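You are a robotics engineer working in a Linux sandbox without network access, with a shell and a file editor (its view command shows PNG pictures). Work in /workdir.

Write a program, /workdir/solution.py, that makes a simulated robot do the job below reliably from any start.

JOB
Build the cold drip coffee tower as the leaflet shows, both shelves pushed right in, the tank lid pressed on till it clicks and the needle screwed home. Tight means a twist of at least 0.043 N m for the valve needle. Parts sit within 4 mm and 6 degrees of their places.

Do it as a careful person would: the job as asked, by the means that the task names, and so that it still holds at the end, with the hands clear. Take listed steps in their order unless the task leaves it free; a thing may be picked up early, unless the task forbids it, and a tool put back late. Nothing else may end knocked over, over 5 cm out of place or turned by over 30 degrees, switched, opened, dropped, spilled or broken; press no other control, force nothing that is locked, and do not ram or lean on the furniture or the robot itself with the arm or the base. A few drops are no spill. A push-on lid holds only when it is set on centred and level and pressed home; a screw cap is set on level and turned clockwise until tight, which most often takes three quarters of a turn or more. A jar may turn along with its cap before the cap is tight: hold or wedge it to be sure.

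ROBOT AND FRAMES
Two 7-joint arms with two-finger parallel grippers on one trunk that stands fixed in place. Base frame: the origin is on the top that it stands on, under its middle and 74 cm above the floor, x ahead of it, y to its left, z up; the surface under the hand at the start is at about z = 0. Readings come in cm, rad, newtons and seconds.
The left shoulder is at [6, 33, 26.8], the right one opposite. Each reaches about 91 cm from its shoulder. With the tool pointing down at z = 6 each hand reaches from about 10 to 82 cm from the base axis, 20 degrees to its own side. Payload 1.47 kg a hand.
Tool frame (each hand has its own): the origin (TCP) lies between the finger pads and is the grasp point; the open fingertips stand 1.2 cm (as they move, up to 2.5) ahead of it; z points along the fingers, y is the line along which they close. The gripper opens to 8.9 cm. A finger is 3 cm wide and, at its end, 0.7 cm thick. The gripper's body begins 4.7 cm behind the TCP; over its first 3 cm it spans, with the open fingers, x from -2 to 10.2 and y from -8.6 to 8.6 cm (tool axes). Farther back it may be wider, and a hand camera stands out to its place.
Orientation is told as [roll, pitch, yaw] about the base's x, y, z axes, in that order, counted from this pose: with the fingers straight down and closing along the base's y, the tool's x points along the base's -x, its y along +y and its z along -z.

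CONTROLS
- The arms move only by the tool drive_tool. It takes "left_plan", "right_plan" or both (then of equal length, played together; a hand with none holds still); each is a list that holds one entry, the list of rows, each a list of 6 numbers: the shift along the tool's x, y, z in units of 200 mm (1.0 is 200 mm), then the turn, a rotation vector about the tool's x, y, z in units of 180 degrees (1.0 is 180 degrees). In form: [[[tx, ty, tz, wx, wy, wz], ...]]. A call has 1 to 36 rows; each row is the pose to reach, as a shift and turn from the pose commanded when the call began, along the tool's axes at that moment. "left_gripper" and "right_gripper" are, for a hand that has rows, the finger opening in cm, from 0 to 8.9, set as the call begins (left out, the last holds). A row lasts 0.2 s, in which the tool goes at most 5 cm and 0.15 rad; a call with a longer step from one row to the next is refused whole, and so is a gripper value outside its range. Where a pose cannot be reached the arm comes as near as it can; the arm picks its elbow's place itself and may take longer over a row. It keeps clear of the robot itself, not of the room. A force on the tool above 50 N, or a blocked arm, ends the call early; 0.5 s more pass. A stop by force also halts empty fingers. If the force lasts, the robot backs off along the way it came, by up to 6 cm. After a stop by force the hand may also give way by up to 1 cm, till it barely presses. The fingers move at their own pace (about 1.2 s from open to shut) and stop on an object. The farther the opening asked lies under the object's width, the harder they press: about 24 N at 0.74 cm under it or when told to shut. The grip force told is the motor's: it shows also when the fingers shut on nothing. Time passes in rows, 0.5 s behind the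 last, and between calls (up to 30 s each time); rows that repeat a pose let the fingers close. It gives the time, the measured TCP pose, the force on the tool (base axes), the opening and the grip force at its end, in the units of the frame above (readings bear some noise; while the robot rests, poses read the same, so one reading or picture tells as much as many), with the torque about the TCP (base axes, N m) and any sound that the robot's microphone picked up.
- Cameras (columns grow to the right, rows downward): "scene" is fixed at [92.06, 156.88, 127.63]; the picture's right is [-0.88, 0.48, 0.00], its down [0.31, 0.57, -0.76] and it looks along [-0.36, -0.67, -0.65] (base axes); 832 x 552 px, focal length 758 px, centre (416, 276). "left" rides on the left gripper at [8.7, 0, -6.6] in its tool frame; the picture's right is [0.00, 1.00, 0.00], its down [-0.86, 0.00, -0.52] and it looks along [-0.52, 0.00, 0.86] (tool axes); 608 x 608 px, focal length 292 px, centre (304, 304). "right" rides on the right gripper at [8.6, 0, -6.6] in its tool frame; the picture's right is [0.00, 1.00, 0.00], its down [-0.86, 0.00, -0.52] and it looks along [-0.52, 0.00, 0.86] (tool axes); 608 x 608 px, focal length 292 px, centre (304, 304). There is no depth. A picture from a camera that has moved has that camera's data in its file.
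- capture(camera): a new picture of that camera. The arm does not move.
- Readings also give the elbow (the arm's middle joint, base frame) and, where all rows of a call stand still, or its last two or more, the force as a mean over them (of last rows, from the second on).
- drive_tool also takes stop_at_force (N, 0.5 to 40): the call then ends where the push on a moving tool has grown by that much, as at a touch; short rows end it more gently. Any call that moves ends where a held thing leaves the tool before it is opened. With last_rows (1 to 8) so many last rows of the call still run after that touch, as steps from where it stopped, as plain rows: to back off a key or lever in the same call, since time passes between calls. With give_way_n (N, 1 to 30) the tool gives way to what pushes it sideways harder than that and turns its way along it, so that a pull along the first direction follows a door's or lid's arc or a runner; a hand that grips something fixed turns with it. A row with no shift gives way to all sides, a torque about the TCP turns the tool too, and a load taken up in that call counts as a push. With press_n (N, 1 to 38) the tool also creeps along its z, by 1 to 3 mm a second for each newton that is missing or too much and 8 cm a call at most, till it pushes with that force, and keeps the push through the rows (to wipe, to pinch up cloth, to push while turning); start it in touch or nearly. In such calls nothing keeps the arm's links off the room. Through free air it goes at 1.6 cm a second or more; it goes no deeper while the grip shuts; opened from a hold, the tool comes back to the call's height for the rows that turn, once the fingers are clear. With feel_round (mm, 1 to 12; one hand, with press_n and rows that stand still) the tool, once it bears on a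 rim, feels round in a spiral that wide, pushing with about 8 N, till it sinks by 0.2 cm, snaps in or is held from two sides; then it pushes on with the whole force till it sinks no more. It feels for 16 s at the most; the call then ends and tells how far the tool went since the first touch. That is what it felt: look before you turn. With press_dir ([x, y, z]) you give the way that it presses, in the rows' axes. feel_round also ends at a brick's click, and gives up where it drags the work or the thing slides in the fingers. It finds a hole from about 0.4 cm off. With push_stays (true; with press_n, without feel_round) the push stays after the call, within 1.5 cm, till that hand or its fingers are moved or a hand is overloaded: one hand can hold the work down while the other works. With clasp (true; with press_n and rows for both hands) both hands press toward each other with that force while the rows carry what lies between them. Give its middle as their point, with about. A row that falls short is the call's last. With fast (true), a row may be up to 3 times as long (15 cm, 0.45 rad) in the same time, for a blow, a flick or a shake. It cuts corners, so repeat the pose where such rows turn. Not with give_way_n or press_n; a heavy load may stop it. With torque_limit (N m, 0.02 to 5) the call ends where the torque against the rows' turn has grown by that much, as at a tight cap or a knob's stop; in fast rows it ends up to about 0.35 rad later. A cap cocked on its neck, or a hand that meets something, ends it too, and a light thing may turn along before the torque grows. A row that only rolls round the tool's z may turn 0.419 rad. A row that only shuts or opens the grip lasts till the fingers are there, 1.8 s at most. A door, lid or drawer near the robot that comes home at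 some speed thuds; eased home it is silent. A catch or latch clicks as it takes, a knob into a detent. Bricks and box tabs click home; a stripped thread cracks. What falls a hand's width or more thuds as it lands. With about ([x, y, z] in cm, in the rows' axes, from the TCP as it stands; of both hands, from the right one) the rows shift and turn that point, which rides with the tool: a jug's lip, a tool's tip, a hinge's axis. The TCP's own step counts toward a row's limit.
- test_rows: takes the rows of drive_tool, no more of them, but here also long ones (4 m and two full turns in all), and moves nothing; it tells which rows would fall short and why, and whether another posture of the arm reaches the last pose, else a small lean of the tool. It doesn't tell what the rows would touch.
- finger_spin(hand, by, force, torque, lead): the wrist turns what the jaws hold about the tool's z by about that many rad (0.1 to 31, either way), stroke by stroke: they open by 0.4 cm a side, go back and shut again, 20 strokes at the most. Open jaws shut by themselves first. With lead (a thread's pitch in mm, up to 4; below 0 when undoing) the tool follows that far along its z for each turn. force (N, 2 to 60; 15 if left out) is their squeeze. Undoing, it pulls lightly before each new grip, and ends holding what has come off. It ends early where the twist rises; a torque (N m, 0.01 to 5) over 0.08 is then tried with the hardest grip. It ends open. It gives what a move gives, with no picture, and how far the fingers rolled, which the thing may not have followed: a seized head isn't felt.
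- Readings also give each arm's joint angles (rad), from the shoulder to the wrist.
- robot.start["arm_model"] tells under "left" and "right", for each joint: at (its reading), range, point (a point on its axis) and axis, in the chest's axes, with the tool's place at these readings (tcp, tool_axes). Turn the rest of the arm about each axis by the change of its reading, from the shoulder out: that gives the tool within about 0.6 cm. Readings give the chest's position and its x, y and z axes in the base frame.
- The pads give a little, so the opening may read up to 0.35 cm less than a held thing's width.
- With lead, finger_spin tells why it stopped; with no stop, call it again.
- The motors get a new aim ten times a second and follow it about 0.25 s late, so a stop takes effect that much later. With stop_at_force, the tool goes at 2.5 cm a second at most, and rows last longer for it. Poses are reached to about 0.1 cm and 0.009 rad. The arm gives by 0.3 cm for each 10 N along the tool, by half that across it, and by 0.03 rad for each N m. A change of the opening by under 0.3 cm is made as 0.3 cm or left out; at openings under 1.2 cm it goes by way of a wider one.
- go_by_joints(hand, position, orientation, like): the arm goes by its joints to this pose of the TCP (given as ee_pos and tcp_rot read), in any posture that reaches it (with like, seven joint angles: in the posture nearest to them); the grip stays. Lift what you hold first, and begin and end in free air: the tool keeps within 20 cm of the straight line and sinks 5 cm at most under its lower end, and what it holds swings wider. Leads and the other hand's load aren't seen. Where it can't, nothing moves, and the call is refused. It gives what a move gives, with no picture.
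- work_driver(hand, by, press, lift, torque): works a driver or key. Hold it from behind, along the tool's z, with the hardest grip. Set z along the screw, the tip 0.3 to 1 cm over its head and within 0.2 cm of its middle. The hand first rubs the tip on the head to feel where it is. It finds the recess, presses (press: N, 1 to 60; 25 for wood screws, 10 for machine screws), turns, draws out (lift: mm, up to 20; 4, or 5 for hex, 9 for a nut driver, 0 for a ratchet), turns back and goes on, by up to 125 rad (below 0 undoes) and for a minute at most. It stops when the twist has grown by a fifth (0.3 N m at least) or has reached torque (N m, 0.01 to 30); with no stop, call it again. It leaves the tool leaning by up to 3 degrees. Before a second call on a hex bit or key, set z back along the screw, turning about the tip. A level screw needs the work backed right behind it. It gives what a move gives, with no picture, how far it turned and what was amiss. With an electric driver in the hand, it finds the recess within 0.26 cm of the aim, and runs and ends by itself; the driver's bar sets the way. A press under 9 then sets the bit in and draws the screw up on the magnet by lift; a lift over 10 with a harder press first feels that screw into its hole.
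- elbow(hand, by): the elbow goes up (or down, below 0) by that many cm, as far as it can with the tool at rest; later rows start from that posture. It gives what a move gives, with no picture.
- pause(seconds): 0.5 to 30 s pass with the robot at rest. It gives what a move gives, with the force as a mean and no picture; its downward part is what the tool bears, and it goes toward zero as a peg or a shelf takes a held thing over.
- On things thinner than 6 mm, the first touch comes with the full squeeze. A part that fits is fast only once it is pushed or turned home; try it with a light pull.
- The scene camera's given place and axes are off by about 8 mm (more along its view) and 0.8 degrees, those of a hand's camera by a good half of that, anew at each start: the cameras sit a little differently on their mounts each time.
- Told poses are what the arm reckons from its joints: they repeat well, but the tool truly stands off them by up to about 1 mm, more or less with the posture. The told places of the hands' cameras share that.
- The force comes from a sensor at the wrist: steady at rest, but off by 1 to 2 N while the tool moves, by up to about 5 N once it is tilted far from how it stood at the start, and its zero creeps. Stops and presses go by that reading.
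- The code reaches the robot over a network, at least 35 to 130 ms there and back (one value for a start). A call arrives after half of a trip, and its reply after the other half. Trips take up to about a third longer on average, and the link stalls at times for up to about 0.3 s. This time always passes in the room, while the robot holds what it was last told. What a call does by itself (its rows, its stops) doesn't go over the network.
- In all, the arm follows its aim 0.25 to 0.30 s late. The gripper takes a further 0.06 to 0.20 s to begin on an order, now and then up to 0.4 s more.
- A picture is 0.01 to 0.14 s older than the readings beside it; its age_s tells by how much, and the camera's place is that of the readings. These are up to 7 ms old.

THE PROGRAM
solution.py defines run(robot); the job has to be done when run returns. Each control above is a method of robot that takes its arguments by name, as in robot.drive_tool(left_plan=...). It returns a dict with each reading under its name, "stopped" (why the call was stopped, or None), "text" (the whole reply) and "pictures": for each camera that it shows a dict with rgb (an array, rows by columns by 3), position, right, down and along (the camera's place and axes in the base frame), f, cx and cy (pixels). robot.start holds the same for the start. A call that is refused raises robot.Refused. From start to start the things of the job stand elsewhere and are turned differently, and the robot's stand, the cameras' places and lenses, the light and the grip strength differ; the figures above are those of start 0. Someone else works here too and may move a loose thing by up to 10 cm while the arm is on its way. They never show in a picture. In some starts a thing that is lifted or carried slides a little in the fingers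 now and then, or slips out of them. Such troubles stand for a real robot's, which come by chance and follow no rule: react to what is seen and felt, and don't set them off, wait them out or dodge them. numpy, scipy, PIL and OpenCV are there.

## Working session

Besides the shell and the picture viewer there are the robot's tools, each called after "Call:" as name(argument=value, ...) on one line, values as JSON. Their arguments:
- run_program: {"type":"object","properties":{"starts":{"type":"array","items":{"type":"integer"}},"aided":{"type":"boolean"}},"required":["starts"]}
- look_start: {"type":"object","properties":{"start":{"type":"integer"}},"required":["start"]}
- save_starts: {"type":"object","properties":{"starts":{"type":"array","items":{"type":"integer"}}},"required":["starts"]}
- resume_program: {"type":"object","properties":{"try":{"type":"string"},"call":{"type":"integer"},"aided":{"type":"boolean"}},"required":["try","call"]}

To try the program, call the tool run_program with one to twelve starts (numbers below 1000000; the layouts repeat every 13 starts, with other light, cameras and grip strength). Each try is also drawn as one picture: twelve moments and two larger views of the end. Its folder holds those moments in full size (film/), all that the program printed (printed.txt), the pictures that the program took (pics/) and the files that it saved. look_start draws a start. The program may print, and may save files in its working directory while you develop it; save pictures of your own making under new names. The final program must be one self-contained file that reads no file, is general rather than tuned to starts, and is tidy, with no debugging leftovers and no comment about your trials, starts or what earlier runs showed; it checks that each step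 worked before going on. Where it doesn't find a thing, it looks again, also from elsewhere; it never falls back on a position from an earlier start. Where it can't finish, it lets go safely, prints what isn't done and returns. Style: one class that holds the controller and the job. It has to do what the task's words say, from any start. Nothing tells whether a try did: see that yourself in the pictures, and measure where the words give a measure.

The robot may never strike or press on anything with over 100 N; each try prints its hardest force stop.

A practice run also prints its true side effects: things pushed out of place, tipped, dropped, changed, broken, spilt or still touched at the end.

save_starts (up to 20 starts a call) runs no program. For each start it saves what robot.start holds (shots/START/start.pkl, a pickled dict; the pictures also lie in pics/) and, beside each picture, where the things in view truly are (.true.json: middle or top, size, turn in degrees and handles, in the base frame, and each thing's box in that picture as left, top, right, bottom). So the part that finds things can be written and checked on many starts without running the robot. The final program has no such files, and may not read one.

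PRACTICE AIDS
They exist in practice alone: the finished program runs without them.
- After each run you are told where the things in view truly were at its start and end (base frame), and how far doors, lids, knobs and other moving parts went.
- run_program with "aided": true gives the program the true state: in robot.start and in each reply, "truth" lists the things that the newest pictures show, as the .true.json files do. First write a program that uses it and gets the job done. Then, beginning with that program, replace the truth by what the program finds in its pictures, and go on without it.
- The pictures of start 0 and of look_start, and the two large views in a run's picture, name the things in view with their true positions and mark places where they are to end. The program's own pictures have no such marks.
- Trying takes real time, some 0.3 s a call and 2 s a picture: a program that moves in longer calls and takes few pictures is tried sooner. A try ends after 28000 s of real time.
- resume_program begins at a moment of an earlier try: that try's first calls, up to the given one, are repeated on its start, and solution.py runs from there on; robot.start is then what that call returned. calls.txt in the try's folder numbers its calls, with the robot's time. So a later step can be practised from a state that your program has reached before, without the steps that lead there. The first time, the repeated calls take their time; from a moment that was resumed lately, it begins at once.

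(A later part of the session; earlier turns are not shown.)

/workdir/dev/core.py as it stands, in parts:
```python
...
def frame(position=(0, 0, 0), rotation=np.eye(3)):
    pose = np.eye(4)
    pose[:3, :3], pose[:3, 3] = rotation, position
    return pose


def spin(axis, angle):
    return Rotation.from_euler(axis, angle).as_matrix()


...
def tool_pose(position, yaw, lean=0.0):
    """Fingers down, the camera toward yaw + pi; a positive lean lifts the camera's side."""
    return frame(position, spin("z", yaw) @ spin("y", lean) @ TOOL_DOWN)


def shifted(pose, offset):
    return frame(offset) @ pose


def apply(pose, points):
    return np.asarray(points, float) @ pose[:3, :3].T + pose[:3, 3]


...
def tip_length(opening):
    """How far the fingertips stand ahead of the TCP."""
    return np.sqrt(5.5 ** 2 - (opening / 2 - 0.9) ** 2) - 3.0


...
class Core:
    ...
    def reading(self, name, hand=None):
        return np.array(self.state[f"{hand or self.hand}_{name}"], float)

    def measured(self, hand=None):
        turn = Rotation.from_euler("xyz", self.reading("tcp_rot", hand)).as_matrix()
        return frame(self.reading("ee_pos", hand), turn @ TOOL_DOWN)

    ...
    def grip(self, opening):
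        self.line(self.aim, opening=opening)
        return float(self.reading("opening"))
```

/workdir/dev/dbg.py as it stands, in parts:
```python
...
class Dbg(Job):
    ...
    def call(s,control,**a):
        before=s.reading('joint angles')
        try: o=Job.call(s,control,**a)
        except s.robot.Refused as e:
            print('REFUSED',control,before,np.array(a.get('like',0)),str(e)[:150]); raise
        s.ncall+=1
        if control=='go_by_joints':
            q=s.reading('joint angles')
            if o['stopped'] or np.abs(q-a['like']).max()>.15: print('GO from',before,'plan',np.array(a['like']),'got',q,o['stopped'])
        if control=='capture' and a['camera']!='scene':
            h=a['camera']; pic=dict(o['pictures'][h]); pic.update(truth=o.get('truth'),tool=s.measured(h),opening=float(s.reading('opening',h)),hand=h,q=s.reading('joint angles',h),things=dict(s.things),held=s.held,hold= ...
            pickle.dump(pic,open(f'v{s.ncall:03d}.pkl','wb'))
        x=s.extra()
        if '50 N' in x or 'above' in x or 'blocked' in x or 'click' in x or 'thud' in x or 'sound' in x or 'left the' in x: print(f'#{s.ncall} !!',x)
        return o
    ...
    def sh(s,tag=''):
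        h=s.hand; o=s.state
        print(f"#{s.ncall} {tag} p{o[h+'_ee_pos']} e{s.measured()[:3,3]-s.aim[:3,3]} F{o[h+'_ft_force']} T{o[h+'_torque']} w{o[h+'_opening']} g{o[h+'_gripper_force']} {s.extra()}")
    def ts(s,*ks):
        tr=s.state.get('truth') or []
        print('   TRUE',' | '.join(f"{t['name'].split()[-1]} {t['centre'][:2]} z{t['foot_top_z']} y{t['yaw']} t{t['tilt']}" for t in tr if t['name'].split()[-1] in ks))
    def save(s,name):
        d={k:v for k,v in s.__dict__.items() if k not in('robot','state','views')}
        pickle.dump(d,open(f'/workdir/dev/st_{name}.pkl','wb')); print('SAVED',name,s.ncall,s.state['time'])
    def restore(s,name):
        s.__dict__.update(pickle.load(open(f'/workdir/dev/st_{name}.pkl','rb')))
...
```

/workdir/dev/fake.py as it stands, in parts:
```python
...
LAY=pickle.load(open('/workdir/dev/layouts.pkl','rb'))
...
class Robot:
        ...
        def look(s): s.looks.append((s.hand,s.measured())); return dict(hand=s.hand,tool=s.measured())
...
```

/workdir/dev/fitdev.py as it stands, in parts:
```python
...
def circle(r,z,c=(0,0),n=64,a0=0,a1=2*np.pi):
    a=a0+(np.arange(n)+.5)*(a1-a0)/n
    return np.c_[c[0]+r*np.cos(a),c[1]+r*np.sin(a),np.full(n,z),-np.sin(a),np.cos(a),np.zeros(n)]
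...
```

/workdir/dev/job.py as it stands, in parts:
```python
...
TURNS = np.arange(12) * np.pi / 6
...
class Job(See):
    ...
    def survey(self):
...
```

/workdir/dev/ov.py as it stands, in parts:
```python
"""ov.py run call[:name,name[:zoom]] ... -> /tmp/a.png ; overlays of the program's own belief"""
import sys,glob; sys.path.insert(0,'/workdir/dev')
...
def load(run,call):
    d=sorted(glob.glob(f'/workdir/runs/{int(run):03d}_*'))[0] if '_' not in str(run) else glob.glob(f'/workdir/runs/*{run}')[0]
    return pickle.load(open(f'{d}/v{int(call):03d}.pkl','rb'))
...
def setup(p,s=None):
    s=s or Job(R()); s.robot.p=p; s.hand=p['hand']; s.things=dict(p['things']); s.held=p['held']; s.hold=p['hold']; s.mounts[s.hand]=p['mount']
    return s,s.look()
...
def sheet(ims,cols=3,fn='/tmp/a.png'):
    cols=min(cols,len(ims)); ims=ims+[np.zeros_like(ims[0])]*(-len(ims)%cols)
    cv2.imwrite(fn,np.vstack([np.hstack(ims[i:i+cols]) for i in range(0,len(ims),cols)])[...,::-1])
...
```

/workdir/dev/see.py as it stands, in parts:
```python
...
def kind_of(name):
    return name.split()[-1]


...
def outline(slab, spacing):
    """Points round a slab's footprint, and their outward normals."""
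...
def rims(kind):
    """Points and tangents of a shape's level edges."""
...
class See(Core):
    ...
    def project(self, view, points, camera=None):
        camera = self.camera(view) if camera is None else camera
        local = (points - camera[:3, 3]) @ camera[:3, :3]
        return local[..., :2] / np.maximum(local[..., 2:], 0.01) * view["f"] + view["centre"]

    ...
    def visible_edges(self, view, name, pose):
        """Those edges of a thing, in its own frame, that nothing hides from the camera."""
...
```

View /workdir/runs/031_start10/film.png

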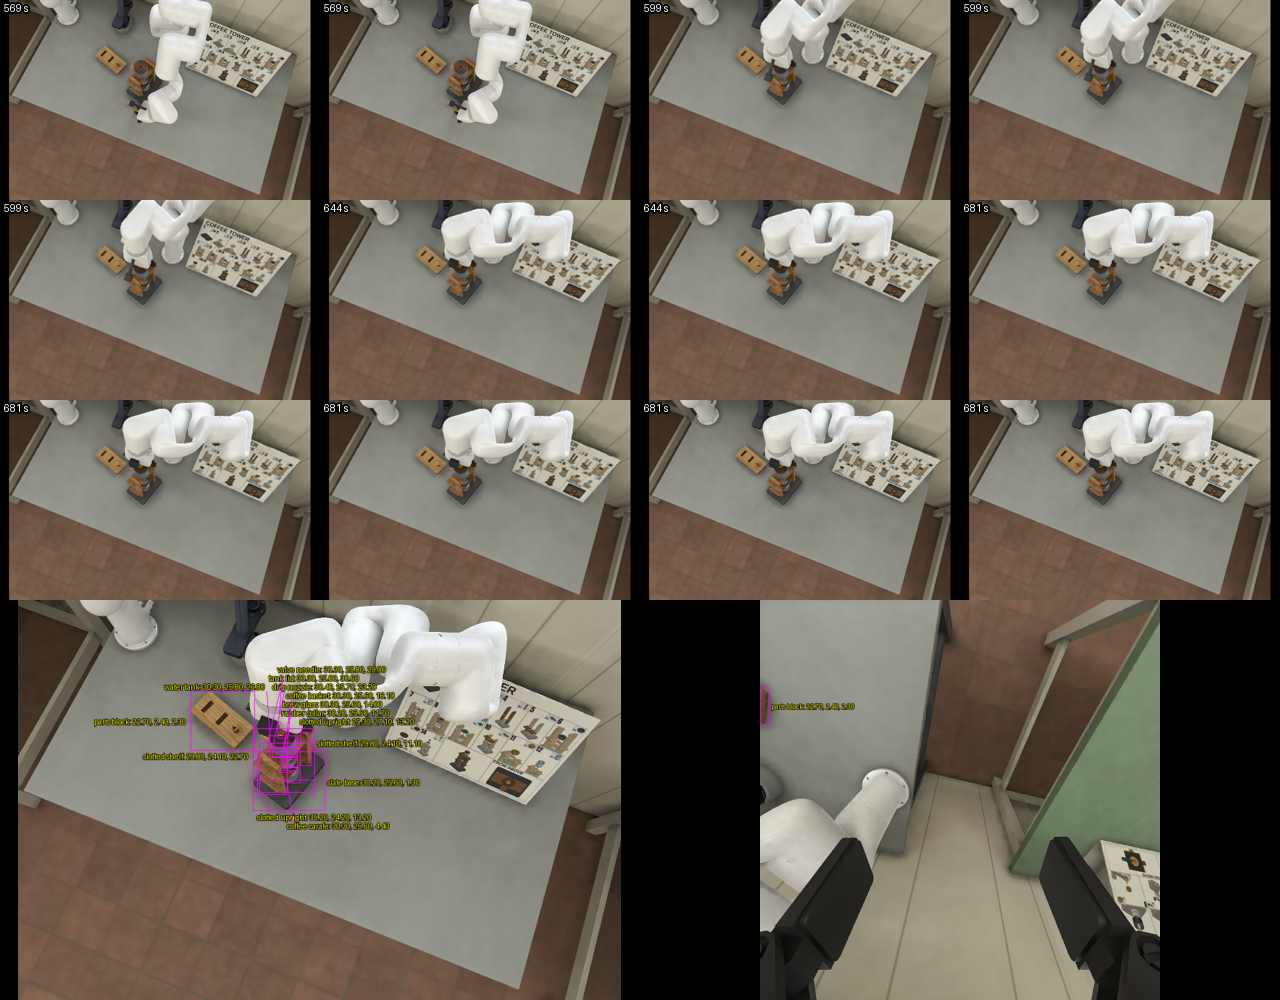

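```bash
cd /workdir; cp dev/st_at_needle.pkl dev/st_at_needle031.pkl; sed -i "s/if '50 N' in x or/if 'leant' in x or 'heard' in x or '50 N' in x or/" dev/dbg.py; cat > solution.py <<'E'
import sys
sys.path.insert(0,'/workdir/dev')
from dbg import *
def run(robot):
    s=Dbg(robot); s.restore('at_needle031'); s.ncall=360; s.quiet=('search',)
    def tr():
        t={t['name'].split()[-1]:t for t in s.call('capture',camera='left')['truth']}
        return ' '.join(f"{k}:{t[k]['yaw']:.0f}" for k in('needle','tank','nozzle') if k in t)+f" z{t['needle']['foot_top_z'][1]}" if 'needle' in t else ''
    print([t for t in s.state['truth'] if 'needle' in t['name']])
    mid=s.aim.copy(); roll=lambda a:frame(rotation=spin('z',a)); n=0
    for k in range(30):
        s.line(mid@roll(-.8)); s.grip(0); t0=s.reading('torque')[2]
        rows=[[0]*6]*3+[[0,0,0,0,0,a/np.pi] for a in np.arange(1,9)*.2]
        o=s.call('drive_tool',left_plan=[rows],press_n=8,torque_limit=.05)
        s.aims['left']=m=s.measured(); got=Rotation.from_matrix((np.linalg.inv(mid)@m)[:3,:3]).as_rotvec()[2]
        line=f"{k} r{got:.2f} p{m[:3,3]} F{s.reading('ft_force')} T{t0:.2f}>{s.reading('torque')[2]:.2f} q1 {s.reading('joint angles')[0]:.2f} {(o['stopped'] or '')[:70]}"
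        s.grip(3.6); mid=shifted(mid,-.03*UP)
        if k%4==0 or o['stopped']: print(line,tr())
        n+=bool(o['stopped'])
        if n==3: break
E
```

```text
(no output)
```

Call:
resume_program(try="031_start10", call=360, aided=true)

```text
start 10: the program ran to its end; ended at 725 s after 63 calls; force stops 0; side effects: none; picture: runs/032_start10/film.png
truly, at the start (base frame, cm): slate base middle [30.2, 25.6, 1.3], turned 163.0 degrees; slotted upright middle [20.9, -2.8, 12.8], turned 71.0 degrees; slotted shelf middle [54.2, 7.5, 0.5], turned 108.0 degrees; slotted upright middle [22.7, 2.4, 12.8], turned 71.0 degrees; slotted shelf middle [39.8, -11.2, 0.5], turned -159.0 degrees; coffee carafe middle [36.0, 41.5, 3.6], turned 146.0 degrees; funnel ring middle [40.8, 6.1, 0.9], turned 56.0 degrees; rubber collar middle [56.2, 24.7, 0.9], turned -144.0 degrees; brew glass middle [25.3, 56.2, 3.1], turned 130.0 degrees; coffee basket middle [49.8, 39.8, 2.0], turned -130.0 degrees; shower plate middle [27.0, 66.9, 1.2], turned 50.0 degrees; drip nozzle middle [41.1, 52.1, 1.2], turned 157.0 degrees; water tank middle [36.3, 64.3, 3.6], turned 109.0 degrees; tank lid middle [53.2, 55.4, 0.8], turned 116.0 degrees; valve needle middle [44.1, 24.5, 0.8], turned -35.0 degrees; parts block middle [22.7, 2.4, 2.3], turned 71.0 degrees
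truly, at the end (base frame, cm): slate base middle [30.2, 25.6, 1.3], turned 163.0 degrees; slotted upright middle [25.3, 27.1, 13.2], turned -17.0 degrees; slotted shelf middle [29.8, 24.1, 22.7], turned -17.0 degrees; slotted upright middle [35.2, 24.1, 13.2], turned -17.0 degrees; slotted shelf middle [29.8, 24.1, 11.1], turned -17.0 degrees; coffee carafe middle [30.3, 25.6, 4.4], turned 99.0 degrees; rubber collar middle [30.3, 25.6, 11.7], turned -70.0 degrees; brew glass middle [30.3, 25.6, 14.0], turned 54.0 degrees; coffee basket middle [30.3, 25.6, 16.1], turned -177.0 degrees; drip nozzle middle [30.4, 25.7, 23.2], turned 171.0 degrees; water tank middle [30.4, 25.8, 26.8], turned -92.0 degrees; tank lid middle [30.4, 25.8, 30.6], turned -85.0 degrees; valve needle middle [30.4, 25.8, 28.9], turned 165.0 degrees; parts block middle [22.7, 2.4, 2.3], turned 71.0 degrees
[{'name': 'valve needle', 'centre': [30.4, 25.7, 29.2], 'size': [2.4, 2.4, 8.5], 'yaw': 11.0, 'tilt': 0, 'foot_top_z': [25.0, 33.5]}]
0 r0.80 p[30.51 25.71 34.64] F[ 0.2 -1.6  6.8] T0.04>0.03 q1 0.77  needle:-80 tank:92 nozzle:170 z33.4
4 r0.80 p[30.47 25.7  34.08] F[-0.2  0.7  9. ] T0.03>0.06 q1 0.60  needle:-70 tank:108 nozzle:170 z33.3
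8 r0.80 p[30.52 25.71 33.96] F[-0.3 -0.2  8.4] T0.02>0.04 q1 0.48  needle:35 tank:-140 nozzle:171 z33.3
9 r-0.31 p[30.39 25.69 33.95] F[ 0.3 -0.5  0.5] T0.00>0.02 q1 0.14 stopped in row 7 (left hand): the torque grew by the amount asked; the needle:54 tank:-88 nozzle:171 z33.2
11 r0.09 p[30.45 25.73 33.92] F[ 0.3  0.1 -0.1] T0.04>0.01 q1 0.23 stopped in row 9 (left hand): the torque grew by the amount asked; the needle:-86 tank:-95 nozzle:171 z33.2
12 r0.80 p[30.5  25.65 34.3 ] F[ 0.1 -0.2  8.3] T0.03>0.04 q1 0.42  needle:-177 tank:-95 nozzle:171 z33.2
13 r-0.37 p[30.44 25.8  33.93] F[ 0.3 -0.6  0.7] T0.02>0.00 q1 0.07 stopped in row 6 (left hand): the torque grew by the amount asked; the needle:165 tank:-92 nozzle:171 z33.2
```

```bash
cd /workdir; cat > solution.py <<'E'
import sys
sys.path.insert(0,'/workdir/dev')
from dbg import *
def run(robot):
    s=Dbg(robot); s.restore('at_needle031'); s.ncall=360; s.quiet=('search',)
    def tr():
        t={t['name'].split()[-1]:t for t in s.call('capture',camera='left')['truth']}
        return ' '.join(f"{k[0]}:{t[k]['yaw']:.0f}" for k in('needle','tank','nozzle') if k in t)+f" z{t['needle']['foot_top_z'][1]}" if 'needle' in t else ''
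    mid=s.aim.copy(); roll=lambda a:frame(rotation=spin('z',a)); n=0
    for k in range(34):
        s.line(mid@roll(-.8)); s.grip(0); s.line(shifted(s.aim,-.25*UP),hold=1); t0=s.reading('torque')[2]; f0=s.reading('ft_force')[2]
        st=s.line(shifted(mid,-.25*UP)@roll(.8),torque_limit=.05); o=s.state
        m=s.measured(); got=Rotation.from_matrix((np.linalg.inv(mid)@m)[:3,:3]).as_rotvec()[2]
        line=f"{k} r{got:.2f} p{m[:3,3]-mid[:3,3]} F{f0}>{s.reading('ft_force')} T{t0:.2f}>{s.reading('torque')[2]:.2f} q1 {s.reading('joint angles')[0]:.2f} {'STOP'*st}"
        s.grip(3.6)
        if k%3==0 or st: print(line,tr())
        n+=st
        if n==4: break
E
```

```text
(no output)
```

Call:
resume_program(try="031_start10", call=360, aided=true)

```text
start 10: the program ran to its end; ended at 967 s after 178 calls; force stops 0; side effects: none; picture: runs/033_start10/film.png
truly, at the start (base frame, cm): slate base middle [30.2, 25.6, 1.3], turned 163.0 degrees; slotted upright middle [20.9, -2.8, 12.8], turned 71.0 degrees; slotted shelf middle [54.2, 7.5, 0.5], turned 108.0 degrees; slotted upright middle [22.7, 2.4, 12.8], turned 71.0 degrees; slotted shelf middle [39.8, -11.2, 0.5], turned -159.0 degrees; coffee carafe middle [36.0, 41.5, 3.6], turned 146.0 degrees; funnel ring middle [40.8, 6.1, 0.9], turned 56.0 degrees; rubber collar middle [56.2, 24.7, 0.9], turned -144.0 degrees; brew glass middle [25.3, 56.2, 3.1], turned 130.0 degrees; coffee basket middle [49.8, 39.8, 2.0], turned -130.0 degrees; shower plate middle [27.0, 66.9, 1.2], turned 50.0 degrees; drip nozzle middle [41.1, 52.1, 1.2], turned 157.0 degrees; water tank middle [36.3, 64.3, 3.6], turned 109.0 degrees; tank lid middle [53.2, 55.4, 0.8], turned 116.0 degrees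; valve needle middle [44.1, 24.5, 0.8], turned -35.0 degrees; parts block middle [22.7, 2.4, 2.3], turned 71.0 degrees
truly, at the end (base frame, cm): slate base middle [30.2, 25.6, 1.3], turned 163.0 degrees; slotted upright middle [25.3, 27.1, 13.2], turned -17.0 degrees; slotted shelf middle [29.8, 24.1, 22.7], turned -17.0 degrees; slotted upright middle [35.2, 24.1, 13.2], turned -17.0 degrees; slotted shelf middle [29.8, 24.1, 11.1], turned -17.0 degrees; coffee carafe middle [30.3, 25.6, 4.4], turned 99.0 degrees; rubber collar middle [30.3, 25.6, 11.7], turned -70.0 degrees; brew glass middle [30.3, 25.6, 14.0], turned 54.0 degrees; coffee basket middle [30.4, 25.6, 16.1], turned -177.0 degrees; drip nozzle middle [30.4, 25.7, 23.2], turned 170.0 degrees; water tank middle [30.4, 25.7, 26.8], turned 150.0 degrees; tank lid middle [30.4, 25.7, 30.6], turned 157.0 degrees; valve needle middle [30.4, 25.7, 28.7], turned 80.0 degrees; parts block middle [22.7, 2.4, 2.3], turned 71.0 degrees
0 r0.80 p[ 0.    0.01 -0.03] F3.4>[ 0.3 -0.9  3.3] T0.04>0.04 q1 0.81  n:-80 t:92 n:170 z33.4
3 r0.80 p[ 0.03  0.03 -0.  ] F5.4>[ 0.  -1.1  3.4] T0.03>0.03 q1 0.80  n:5 t:91 n:170 z33.4
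6 r0.80 p[ 0.05  0.01 -0.02] F3.3>[ 0.  -0.2  4.2] T0.02>0.04 q1 0.78  n:90 t:91 n:170 z33.3
9 r0.80 p[ 0.05 -0.03 -0.02] F5.0>[ 0.1 -0.8  3.4] T0.03>0.04 q1 0.77  n:175 t:90 n:170 z33.2
12 r0.80 p[ 0.05 -0.04  0.03] F5.3>[0.1 0.3 5.9] T0.02>0.02 q1 0.76  n:-100 t:89 n:170 z33.2
15 r0.80 p[ 0.04 -0.02 -0.  ] F3.5>[-0.6 -1.2  3. ] T0.03>0.04 q1 0.73  n:-15 t:88 n:170 z33.1
18 r0.80 p[ 0.05 -0.02 -0.01] F3.2>[ 0.1 -0.5  3.6] T0.03>0.04 q1 0.72  n:71 t:88 n:170 z33.0
21 r0.80 p[ 0.01  0.01 -0.04] F3.4>[ 0.2 -0.1  3.3] T0.03>0.02 q1 0.70  n:156 t:87 n:170 z33.0
24 r0.76 p[ 0.06 -0.   -0.  ] F3.2>[ 0.2 -0.3  0.4] T0.02>0.01 q1 0.66 STOP n:-117 t:-48 n:170 z32.9
26 r-0.35 p[0.05 0.03 0.04] F5.3>[ 0.6 -0.1  0.3] T0.01>0.01 q1 0.29 STOP n:126 t:-165 n:170 z32.9
27 r-0.39 p[ 0.04 -0.02  0.01] F3.3>[-0.2 -0.6  0.3] T0.02>-0.01 q1 0.27 STOP n:103 t:172 n:170 z32.9
30 r0.80 p[ 0.02 -0.03 -0.01] F3.5>[0.1 0.4 5.1] T0.04>0.07 q1 0.60  n:-172 t:-102 n:170 z32.9
32 r-0.50 p[ 0.09 -0.   -0.  ] F3.5>[-0.2 -0.5  0.3] T0.02>0.01 q1 0.21 STOP n:80 t:150 n:170 z32.9
```

```bash
cd /workdir; tail -3 runs/033_start10/calls.txt; cat > solution.py <<'E'
import sys
sys.path.insert(0,'/workdir/dev')
from dbg import *
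def run(robot):
    s=Dbg(robot); s.restore('at_needle031'); s.ncall=538; s.quiet=('search',)
    def tr():
        t={t['name'].split()[-1]:t for t in s.call('capture',camera='left')['truth']}
        return ' '.join(f"{k[0]}:{t[k]['yaw']:.0f}" for k in('needle','tank','nozzle') if k in t)+f" z{t['needle']['foot_top_z'][1]}" if 'needle' in t else ''
    mid=s.aim.copy(); roll=lambda a:frame(rotation=spin('z',a)); s.aims['left']=s.measured()
    s.line(mid@roll(-.4)); s.grip(0)
    for d in (.2,.4,.5,.6,.7):
        s.line(shifted(mid,-d*UP)@roll(-.4),hold=3); print(d,s.measured()[:3,3]-mid[:3,3],s.reading('ft_force'),s.reading('gripper_force'))
    s.grip(3.6); print(tr())
    for d,lim in ((.5,.07),(.5,.07),(.5,.08),(.5,.08),(.5,.1),(.5,.2),(.65,.12),(.65,.2)):
        s.line(mid@roll(-.5)); s.grip(0); s.line(shifted(s.aim,-d*UP),hold=1); t0=s.reading('torque')[2]; f0=s.reading('ft_force')[2]
        st=s.line(shifted(mid,-d*UP)@roll(.5),step=.6,torque_limit=lim); o=s.state
        m=s.measured(); got=Rotation.from_matrix((np.linalg.inv(mid)@m)[:3,:3]).as_rotvec()[2]
        line=f"{d} {lim} r{got:.2f} p{m[:3,3]-mid[:3,3]} F{f0}>{s.reading('ft_force')} T{t0:.2f}>{s.reading('torque')[2]:.2f} {'STOP'*st}"
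        s.grip(3.6); print(line,tr())
E
```

```text
536 965.4 s drive_tool
537 966.6 s drive_tool
538 966.7 s capture
```

Call:
resume_program(try="033_start10", call=538, aided=true)

```text
start 10: the program ran to its end; ended at 1063 s after 57 calls; force stops 0; side effects: none; picture: runs/034_start10/film.png
truly, at the start (base frame, cm): slate base middle [30.2, 25.6, 1.3], turned 163.0 degrees; slotted upright middle [20.9, -2.8, 12.8], turned 71.0 degrees; slotted shelf middle [54.2, 7.5, 0.5], turned 108.0 degrees; slotted upright middle [22.7, 2.4, 12.8], turned 71.0 degrees; slotted shelf middle [39.8, -11.2, 0.5], turned -159.0 degrees; coffee carafe middle [36.0, 41.5, 3.6], turned 146.0 degrees; funnel ring middle [40.8, 6.1, 0.9], turned 56.0 degrees; rubber collar middle [56.2, 24.7, 0.9], turned -144.0 degrees; brew glass middle [25.3, 56.2, 3.1], turned 130.0 degrees; coffee basket middle [49.8, 39.8, 2.0], turned -130.0 degrees; shower plate middle [27.0, 66.9, 1.2], turned 50.0 degrees; drip nozzle middle [41.1, 52.1, 1.2], turned 157.0 degrees; water tank middle [36.3, 64.3, 3.6], turned 109.0 degrees; tank lid middle [53.2, 55.4, 0.8], turned 116.0 degrees; valve needle middle [44.1, 24.5, 0.8], turned -35.0 degrees; parts block middle [22.7, 2.4, 2.3], turned 71.0 degrees
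truly, at the end (base frame, cm): slate base middle [30.2, 25.6, 1.3], turned 163.0 degrees; slotted upright middle [25.3, 27.1, 13.2], turned -17.0 degrees; slotted shelf middle [29.8, 24.1, 22.7], turned -18.0 degrees; slotted upright middle [35.2, 24.1, 13.2], turned -17.0 degrees; slotted shelf middle [29.8, 24.1, 11.1], turned -17.0 degrees; coffee carafe middle [30.3, 25.6, 4.4], turned 99.0 degrees; rubber collar middle [30.3, 25.6, 11.7], turned -70.0 degrees; brew glass middle [30.3, 25.6, 14.0], turned 53.0 degrees; coffee basket middle [30.4, 25.6, 16.1], turned -177.0 degrees; drip nozzle middle [30.3, 25.6, 23.2], turned 169.0 degrees; water tank middle [30.3, 25.7, 26.8], turned -180.0 degrees; tank lid middle [30.3, 25.7, 30.6], turned -177.0 degrees; valve needle middle [30.3, 25.7, 28.7], turned 96.0 degrees; parts block middle [22.7, 2.4, 2.3], turned 71.0 degrees
0.2 [ 0.02 -0.05 -0.02] [-0.1  0.1  3.5] 27.0
0.4 [ 0.04 -0.04 -0.  ] [-0.4  0.2  7. ] 28.3
0.5 [ 0.04 -0.04 -0.  ] [-0.5  0.3  7. ] 27.9
0.6 [ 0.04 -0.05 -0.  ] [ 0.   0.8 10.3] 27.9
0.7 [ 0.04 -0.05 -0.  ] [-0.2  0.8 10.3] 27.7
n:80 t:150 n:170 z32.9
0.5 0.07 r0.03 p[ 0.04 -0.07 -0.  ] F8.6>[-0.1 -0.1  0.2] T0.03>0.00 STOP n:50 t:124 n:170 z32.9
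0.5 0.07 r-0.36 p[-0.01  0.04 -0.  ] F8.6>[ 0.3 -0.1  0.4] T0.02>0.00 STOP n:42 t:116 n:170 z32.9
0.5 0.08 r-0.13 p[ 0.06 -0.08 -0.02] F8.5>[-0.2  0.4  0.2] T0.01>0.01 STOP n:20 t:95 n:170 z32.9
0.5 0.08 r0.49 p[ 0.08 -0.06 -0.05] F8.8>[0.  0.1 8.5] T0.01>0.08  n:-36 t:39 n:169 z32.9
0.5 0.1 r0.50 p[ 0.09 -0.03 -0.03] F8.2>[0.1 0.6 8.3] T0.02>0.09  n:-93 t:-17 n:169 z32.9
0.5 0.2 r0.50 p[ 0.1  -0.04 -0.01] F8.3>[-0.6 -1.   8.5] T0.01>0.09  n:-150 t:-73 n:169 z32.9
0.65 0.12 r0.50 p[ 0.1  -0.05 -0.05] F10.1>[-0.5 -1.3 10.2] T0.03>0.11  n:153 t:-124 n:169 z32.9
0.65 0.2 r0.50 p[ 0.06 -0.03 -0.03] F10.2>[-0.4 -0.6  9.8] T0.03>0.09  n:96 t:-180 n:169 z32.9
```

```bash
cd /workdir; ls pics | head -30; grep -l -i leaflet runs/00[1-9]*/solution.py; ls runs/00[1-6]*/pics | head -60
```

```text
runs/002_start6/pics:
000_left.json
000_left.png
000_right.json
000_right.png
000_scene.json
000_scene.png

runs/004_start7/pics:
000_left.json
000_left.png
000_right.json
000_right.png
000_scene.json
000_scene.png
002_left.json
002_left.png
005_left.json
005_left.png
007_left.json
007_left.png
009_left.json
009_left.png
011_left.json
011_left.png
014_left.json
014_left.png
016_left.json
016_left.png

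runs/005_start0/pics:
000_left.json
000_left.png
000_right.json
000_right.png
000_scene.json
000_scene.png
002_left.json
002_left.png
004_left.json
004_left.png
008_left.json
008_left.png
013_right.json
013_right.png
016_right.json
016_right.png
019_right.json
019_right.png
022_right.json
022_right.png
028_left.json
028_left.png
032_left.json
032_left.png
035_left.json
035_left.png
039_right.json
039_right.png
041_right.json
```

```bash
cd /workdir; grep -n -i "leaf" runs/00[1-6]*/solution.py | head -5; ls runs/003*/pics runs/001*/pics 2>/dev/null | grep png | tr '\n' ' '; python3 - <<'E'
import cv2,glob,numpy as np
fs=sorted(glob.glob('/workdir/runs/00[1-5]*/pics/*.png'))
sc=[]
for f in fs:
    if 'scene' in f: continue
    im=cv2.imread(f).astype(int); b,g,r=im[...,0],im[...,1],im[...,2]
    e=cv2.Canny(im.astype('uint8'),80,160)>0
    sc.append((round(e.mean(),3),f))
print(sorted(sc)[-4:])
E
```

```text
runs/004_start7/solution.py:16:            b.snap('left',f'leaf{i}')
[(np.float64(0.075), '/workdir/runs/004_start7/pics/009_left.png'), (np.float64(0.078), '/workdir/runs/004_start7/pics/005_left.png'), (np.float64(0.085), '/workdir/runs/004_start7/pics/014_left.png'), (np.float64(0.089), '/workdir/runs/004_start7/pics/007_left.png')]
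```

View /workdir/runs/004_start7/pics/007_left.png

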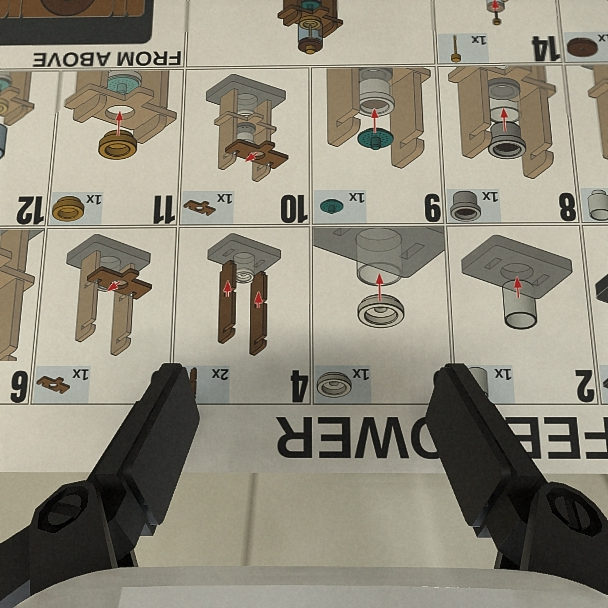

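```bash
cd /workdir; cat > /tmp/plan.py <<'E'
import sys; sys.path.insert(0,'/workdir/dev')
from fake import *
def plan(L,k,S=2.9):
    im=np.full((480,300,3),255,np.uint8); P=lambda p:(np.c_[(p[:,0]+20)*S,(85-p[:,1])*S]).astype(np.int32)
    for n,T in L.items():
        for sl in SHAPES[kind_of(n)][1][:1 if n!='needle' else 2]:
            pts=outline(sl,.3)[0]; q=apply(T,np.vstack([pts+sl[2]*UP,pts+sl[3]*UP]))
            cv2.fillConvexPoly(im,cv2.convexHull(P(q)),{'base':(60,60,60),'leaflet':(200,230,230),'rack':(0,100,200)}.get(n,(200,150,100)))
        cv2.putText(im,n[:3] if 'shelf' not in n else 'sh',tuple(P(T[None,:3,3])[0]-[8,8]),0,.35,(0,0,160))
    for y in (33,-33):
        for r in (6,26,45): cv2.circle(im,tuple(P(np.array([[6,y]]))[0]),int(r*S),(0,160,0))
    cv2.putText(im,str(k),(5,20),0,.7,(0,0,0),2); im[:,0]=0; im[0]=0
    return im
ims=[plan(LAY[k],k) for k in (0,1,3,6,2,4,8,9,11,12)]
cv2.imwrite('/tmp/a.png',np.vstack([np.hstack(ims[:5]),np.hstack(ims[5:])]))
E
python3 /tmp/plan.py
```

```text
(no output)
```

View /tmp/a.png

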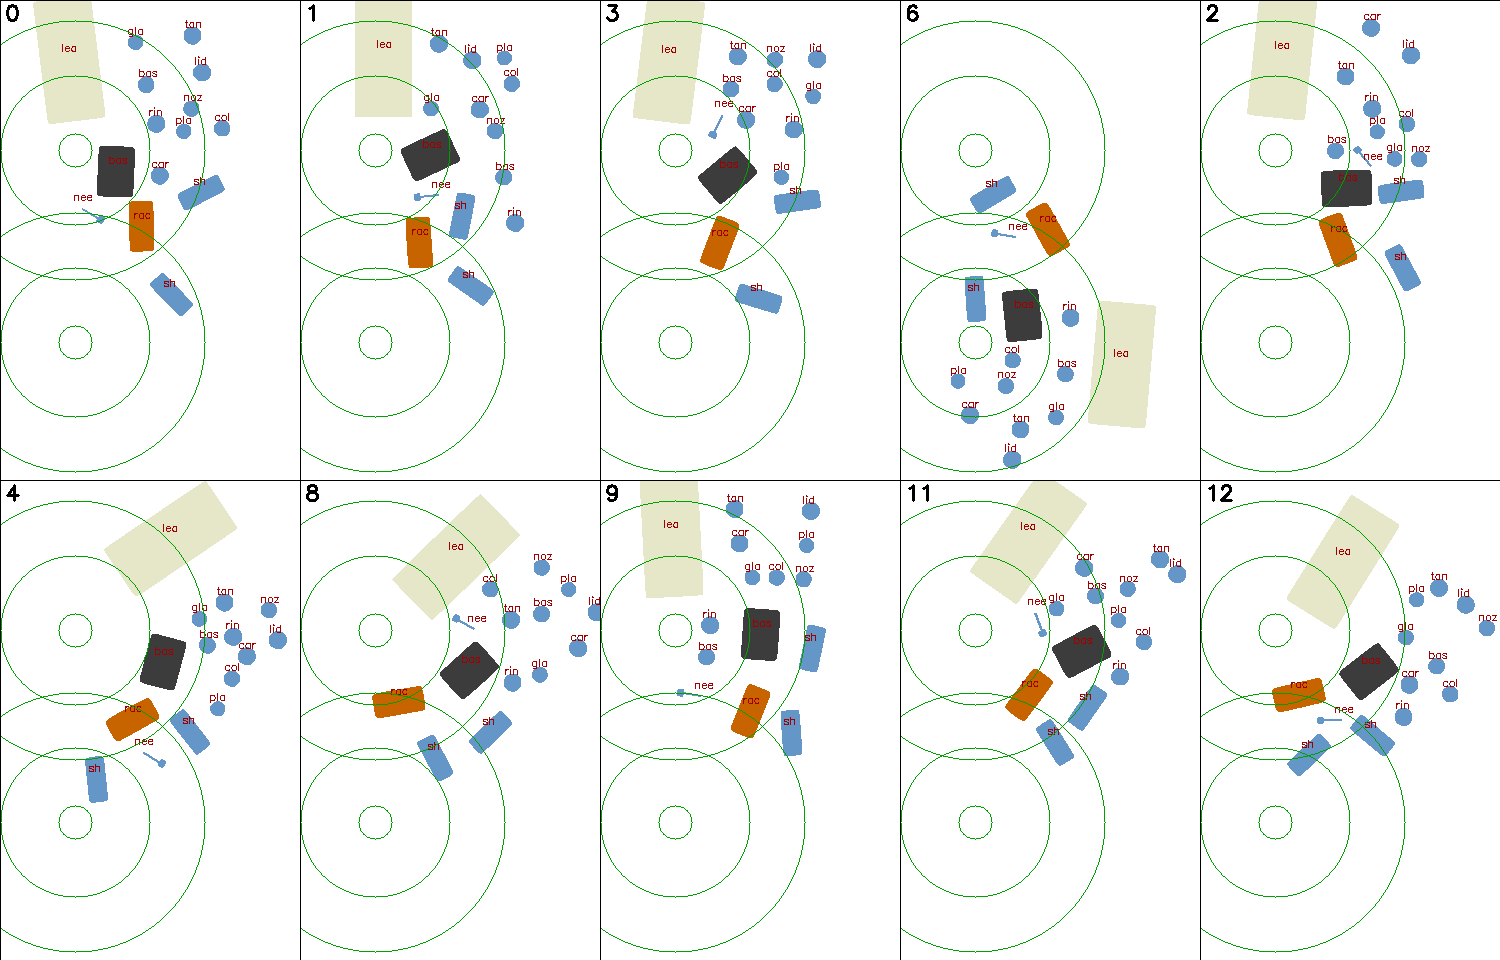

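```bash
cd /workdir; cat > solution.py <<'E'
import sys
sys.path.insert(0,'/workdir/dev')
from dbg import *
def run(robot):
    s=Dbg(robot); s.survey(); s.save('survey1')
    b=s.things['base']; G=[tool_pose(b[:3,3]+UP*(1.35+tip_length(3)),y) for y in TURNS]; d=np.array([9.5,0,0])
    s.grip(3); i=s.go([[shifted(g,UP*9),g,shifted(g,d)] for g in G],3,['base'])
    s.line(shifted(G[i],UP*2)); print(s.line(G[i],step=.4,stop_at_force=5)); s.sh('in')
    s.line(shifted(G[i],d/2),step=.5,stop_at_force=25); s.sh('half')
    s.line(shifted(G[i],d),step=.5,stop_at_force=25); s.sh('end'); s.line(shifted(s.aim,-.03*d)); s.line(shifted(s.aim,UP*9)); s.look(); s.ts('base')
E
ls runs/027_start10/*.pkl | head -3; python3 - <<'E'
import sys; sys.path.insert(0,'/workdir/dev')
from ov import *
p=load(27,144); s,v=setup(p)
T=v['tool']@np.diag([1,p['opening']/5.18,1,1])@s.hold
print(p['opening'],len(s.visible_edges(v,'collar',T)))
a=p['rgb'].copy(); b=a.copy(); b[v['labels']==LABELS['hidden']]//=2; b[v['labels']==LABELS['hidden'],0]=120
for x,y in s.project(v,apply(T,rims('collar')[:,:3])): cv2.circle(b,(int(x),int(y)),1,(0,255,0),-1)
sheet([cv2.resize(i[230:480,180:430],(500,500)) for i in (a,b)])
E
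```

```text
runs/027_start10/v143.pkl
runs/027_start10/v144.pkl
runs/027_start10/v150.pkl
3.2 1
```

Call:
run_program(starts=[1], aided=true)

```text
start 1: the program ran to its end; ended at 108 s after 50 calls; force stops 0; side effects: none; picture: runs/035_start1/film.png
truly, at the start (base frame, cm): slate base middle [24.9, 31.5, 1.3], turned 25.0 degrees; slotted upright middle [21.5, -4.2, 12.8], turned 94.0 degrees; slotted shelf middle [37.5, 10.2, 0.5], turned 79.0 degrees; slotted upright middle [21.1, 1.3, 12.8], turned 94.0 degrees; slotted shelf middle [39.8, -12.3, 0.5], turned 145.0 degrees; coffee carafe middle [42.0, 47.2, 3.6], turned -91.0 degrees; funnel ring middle [54.2, 8.1, 0.9], turned -158.0 degrees; rubber collar middle [53.0, 56.1, 0.9], turned 90.0 degrees; brew glass middle [25.2, 47.5, 3.1], turned 45.0 degrees; coffee basket middle [50.2, 23.9, 2.0], turned -178.0 degrees; shower plate middle [50.5, 65.0, 1.2], turned -103.0 degrees; drip nozzle middle [47.2, 39.8, 1.2], turned -88.0 degrees; water tank middle [27.9, 69.9, 3.6], turned 172.0 degrees; tank lid middle [39.4, 64.2, 0.8], turned -151.0 degrees; valve needle middle [23.9, 17.3, 0.8], turned 4.0 degrees; parts block middle [21.1, 1.3, 2.3], turned 94.0 degrees
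truly, at the end (base frame, cm): slate base middle [30.2, 31.7, 1.3], turned 25.0 degrees; slotted upright middle [21.5, -4.2, 12.8], turned 94.0 degrees; slotted shelf middle [37.5, 10.2, 0.5], turned 79.0 degrees; slotted upright middle [21.1, 1.3, 12.8], turned 94.0 degrees; slotted shelf middle [39.8, -12.3, 0.5], turned 145.0 degrees; coffee carafe middle [42.0, 47.2, 3.6], turned -91.0 degrees; funnel ring middle [54.2, 8.1, 0.9], turned -158.0 degrees; rubber collar middle [53.0, 56.1, 0.9], turned 90.0 degrees; brew glass middle [25.2, 47.5, 3.1], turned 45.0 degrees; coffee basket middle [50.2, 23.9, 2.0], turned -178.0 degrees; shower plate middle [50.5, 65.0, 1.2], turned -103.0 degrees; drip nozzle middle [47.2, 39.8, 1.2], turned -88.0 degrees; water tank middle [27.9, 69.9, 3.6], turned 172.0 degrees; tank lid middle [39.4, 64.2, 0.8], turned -151.0 degrees; valve needle middle [23.9, 17.3, 0.8], turned 4.0 degrees; parts block middle [21.1, 1.3, 2.3], turned 94.0 degrees
#8 search base 0.69 [24.27 31.46 0.00 y24.8 t0.0]
#8 search rack 0.46 [20.67 1.84 0.00 y93.8 t0.0]
GO from [-0.97 -0.51  0.28  1.39  0.02  2.14  0.67] plan [-1.75 -1.08 -0.    1.46  0.33  2.4  -0.32] got [-0.24 -0.87  0.27  1.49 -0.2   2.31  0.96] None
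#30 calibrated 0.93 [24.88 31.55 0.00 y25.0 t0.0] [ 9.62 -0.55 -7.4 ]
#30 search rack 0.63 [21.17 1.33 0.00 y94.0 t0.0]
#30 search leaflet 0.48 [8.87 66.91 13.25 y90.4 t54.0]
#30 search lower shelf 0.92 [35.96 10.57 0.00 y79.7 t0.0]
#30 search upper shelf 0.87 [38.93 -13.57 0.00 y145.5 t0.0]
#30 search carafe 0.48 [42.00 47.28 0.00 y0.0 t0.0]
#30 search glass 0.61 [25.15 47.60 0.00 y0.0 t0.0]
#30 search basket 0.62 [50.24 23.99 0.00 y0.0 t0.0]
#30 search ring 0.86 [54.24 8.16 0.00 y0.0 t0.0]
#30 search collar 0.82 [52.95 56.20 0.00 y0.0 t0.0]
#30 search plate 0.82 [50.44 65.14 0.00 y0.0 t0.0]
#30 search nozzle 0.77 [47.22 39.79 0.00 y0.0 t0.0]
#30 search tank 0.48 [27.80 69.97 0.00 y0.0 t0.0]
#30 search lid 0.89 [39.37 64.28 0.00 y0.0 t0.0]
#30 search needle 0.66 [28.18 17.44 0.21 y1.5 t81.9]
GO from [ 0.19 -0.39 -0.34  2.27  1.61  0.16 -2.48] plan [ 1.23 -0.31 -1.13  2.16  2.79 -0.93 -2.95] got [ 1.46 -0.55 -1.17  2.2   2.5  -1.03 -2.64] None
#41 calibrated 0.90 [24.86 31.56 0.00 y25.0 t0.0] [ 9.53 -0.48 -7.44]
SAVED survey1 41 89.6
False
#45 in p[24.9, 31.6, 3.85] e[0.04 0.04 0.03] F[-1.4, -0.6, 0.9] T[0.06, -0.13, -0.01] w2.94 g0.1 
#46 half p[29.29, 31.6, 3.87] e[-0.32  0.04  0.05] F[-10.0, -1.5, 6.5] T[-0.07, 0.1, -0.02] w3.04 g3.9 
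#47 end p[33.97, 31.61, 3.87] e[-0.39  0.05  0.05] F[-10.5, -0.4, 6.5] T[-0.18, 0.08, 0.02] w3.17 g8.6 
#48 !! stopped in row 1 (left hand): the held thing left the tool; the commanded pose is now the measured one
   TRUE base [30.2, 31.7] z[0.0, 2.6] y25.0 t0
```

View /tmp/a.png

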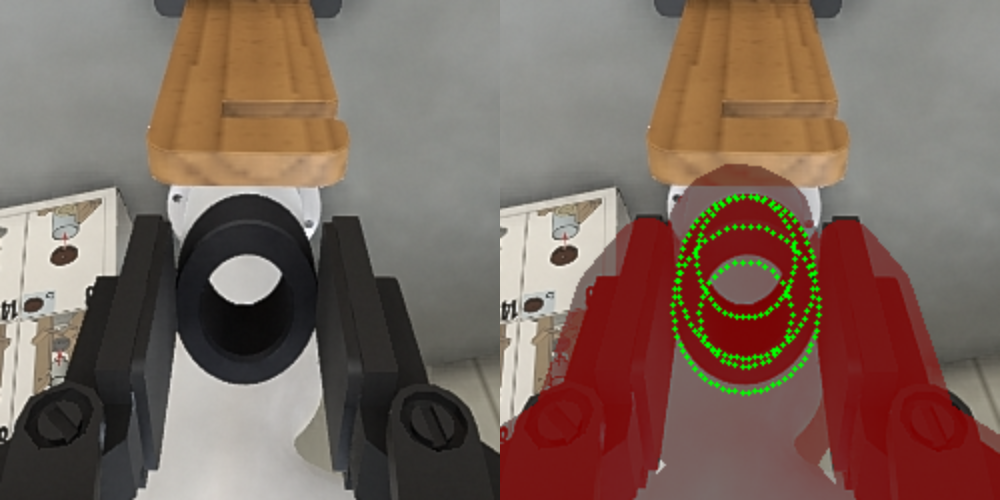

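```bash
cd /workdir; tail -9 runs/035_start1/calls.txt; ls runs/035_start1/film; python3 - <<'E'
import sys,glob; sys.path.insert(0,'/workdir/dev')
from ov import *
fs=sorted(glob.glob('/workdir/runs/035_start1/film/*.png'))[-3:]
ims=[cv2.imread(f)[...,::-1] for f in fs]; print(ims[0].shape)
p=load(35,50)
sheet([cv2.resize(i,(720,480)) for i in ims]+[cv2.resize(p['rgb'],(720,480))],2)
E
```

```text
42 93.0 s drive_tool
43 95.1 s go_by_joints
44 96.3 s drive_tool
45 98.0 s drive_tool
46 101.2 s drive_tool
47 104.5 s drive_tool
48 105.9 s drive_tool
49 107.7 s drive_tool
50 107.8 s capture
00_0s.png
01_14s.png
02_24s.png
03_35s.png
04_42s.png
05_52s.png
06_57s.png
07_77s.png
08_82s.png
09_95s.png
10_101s.png
11_108s.png
(400, 640, 3)
```

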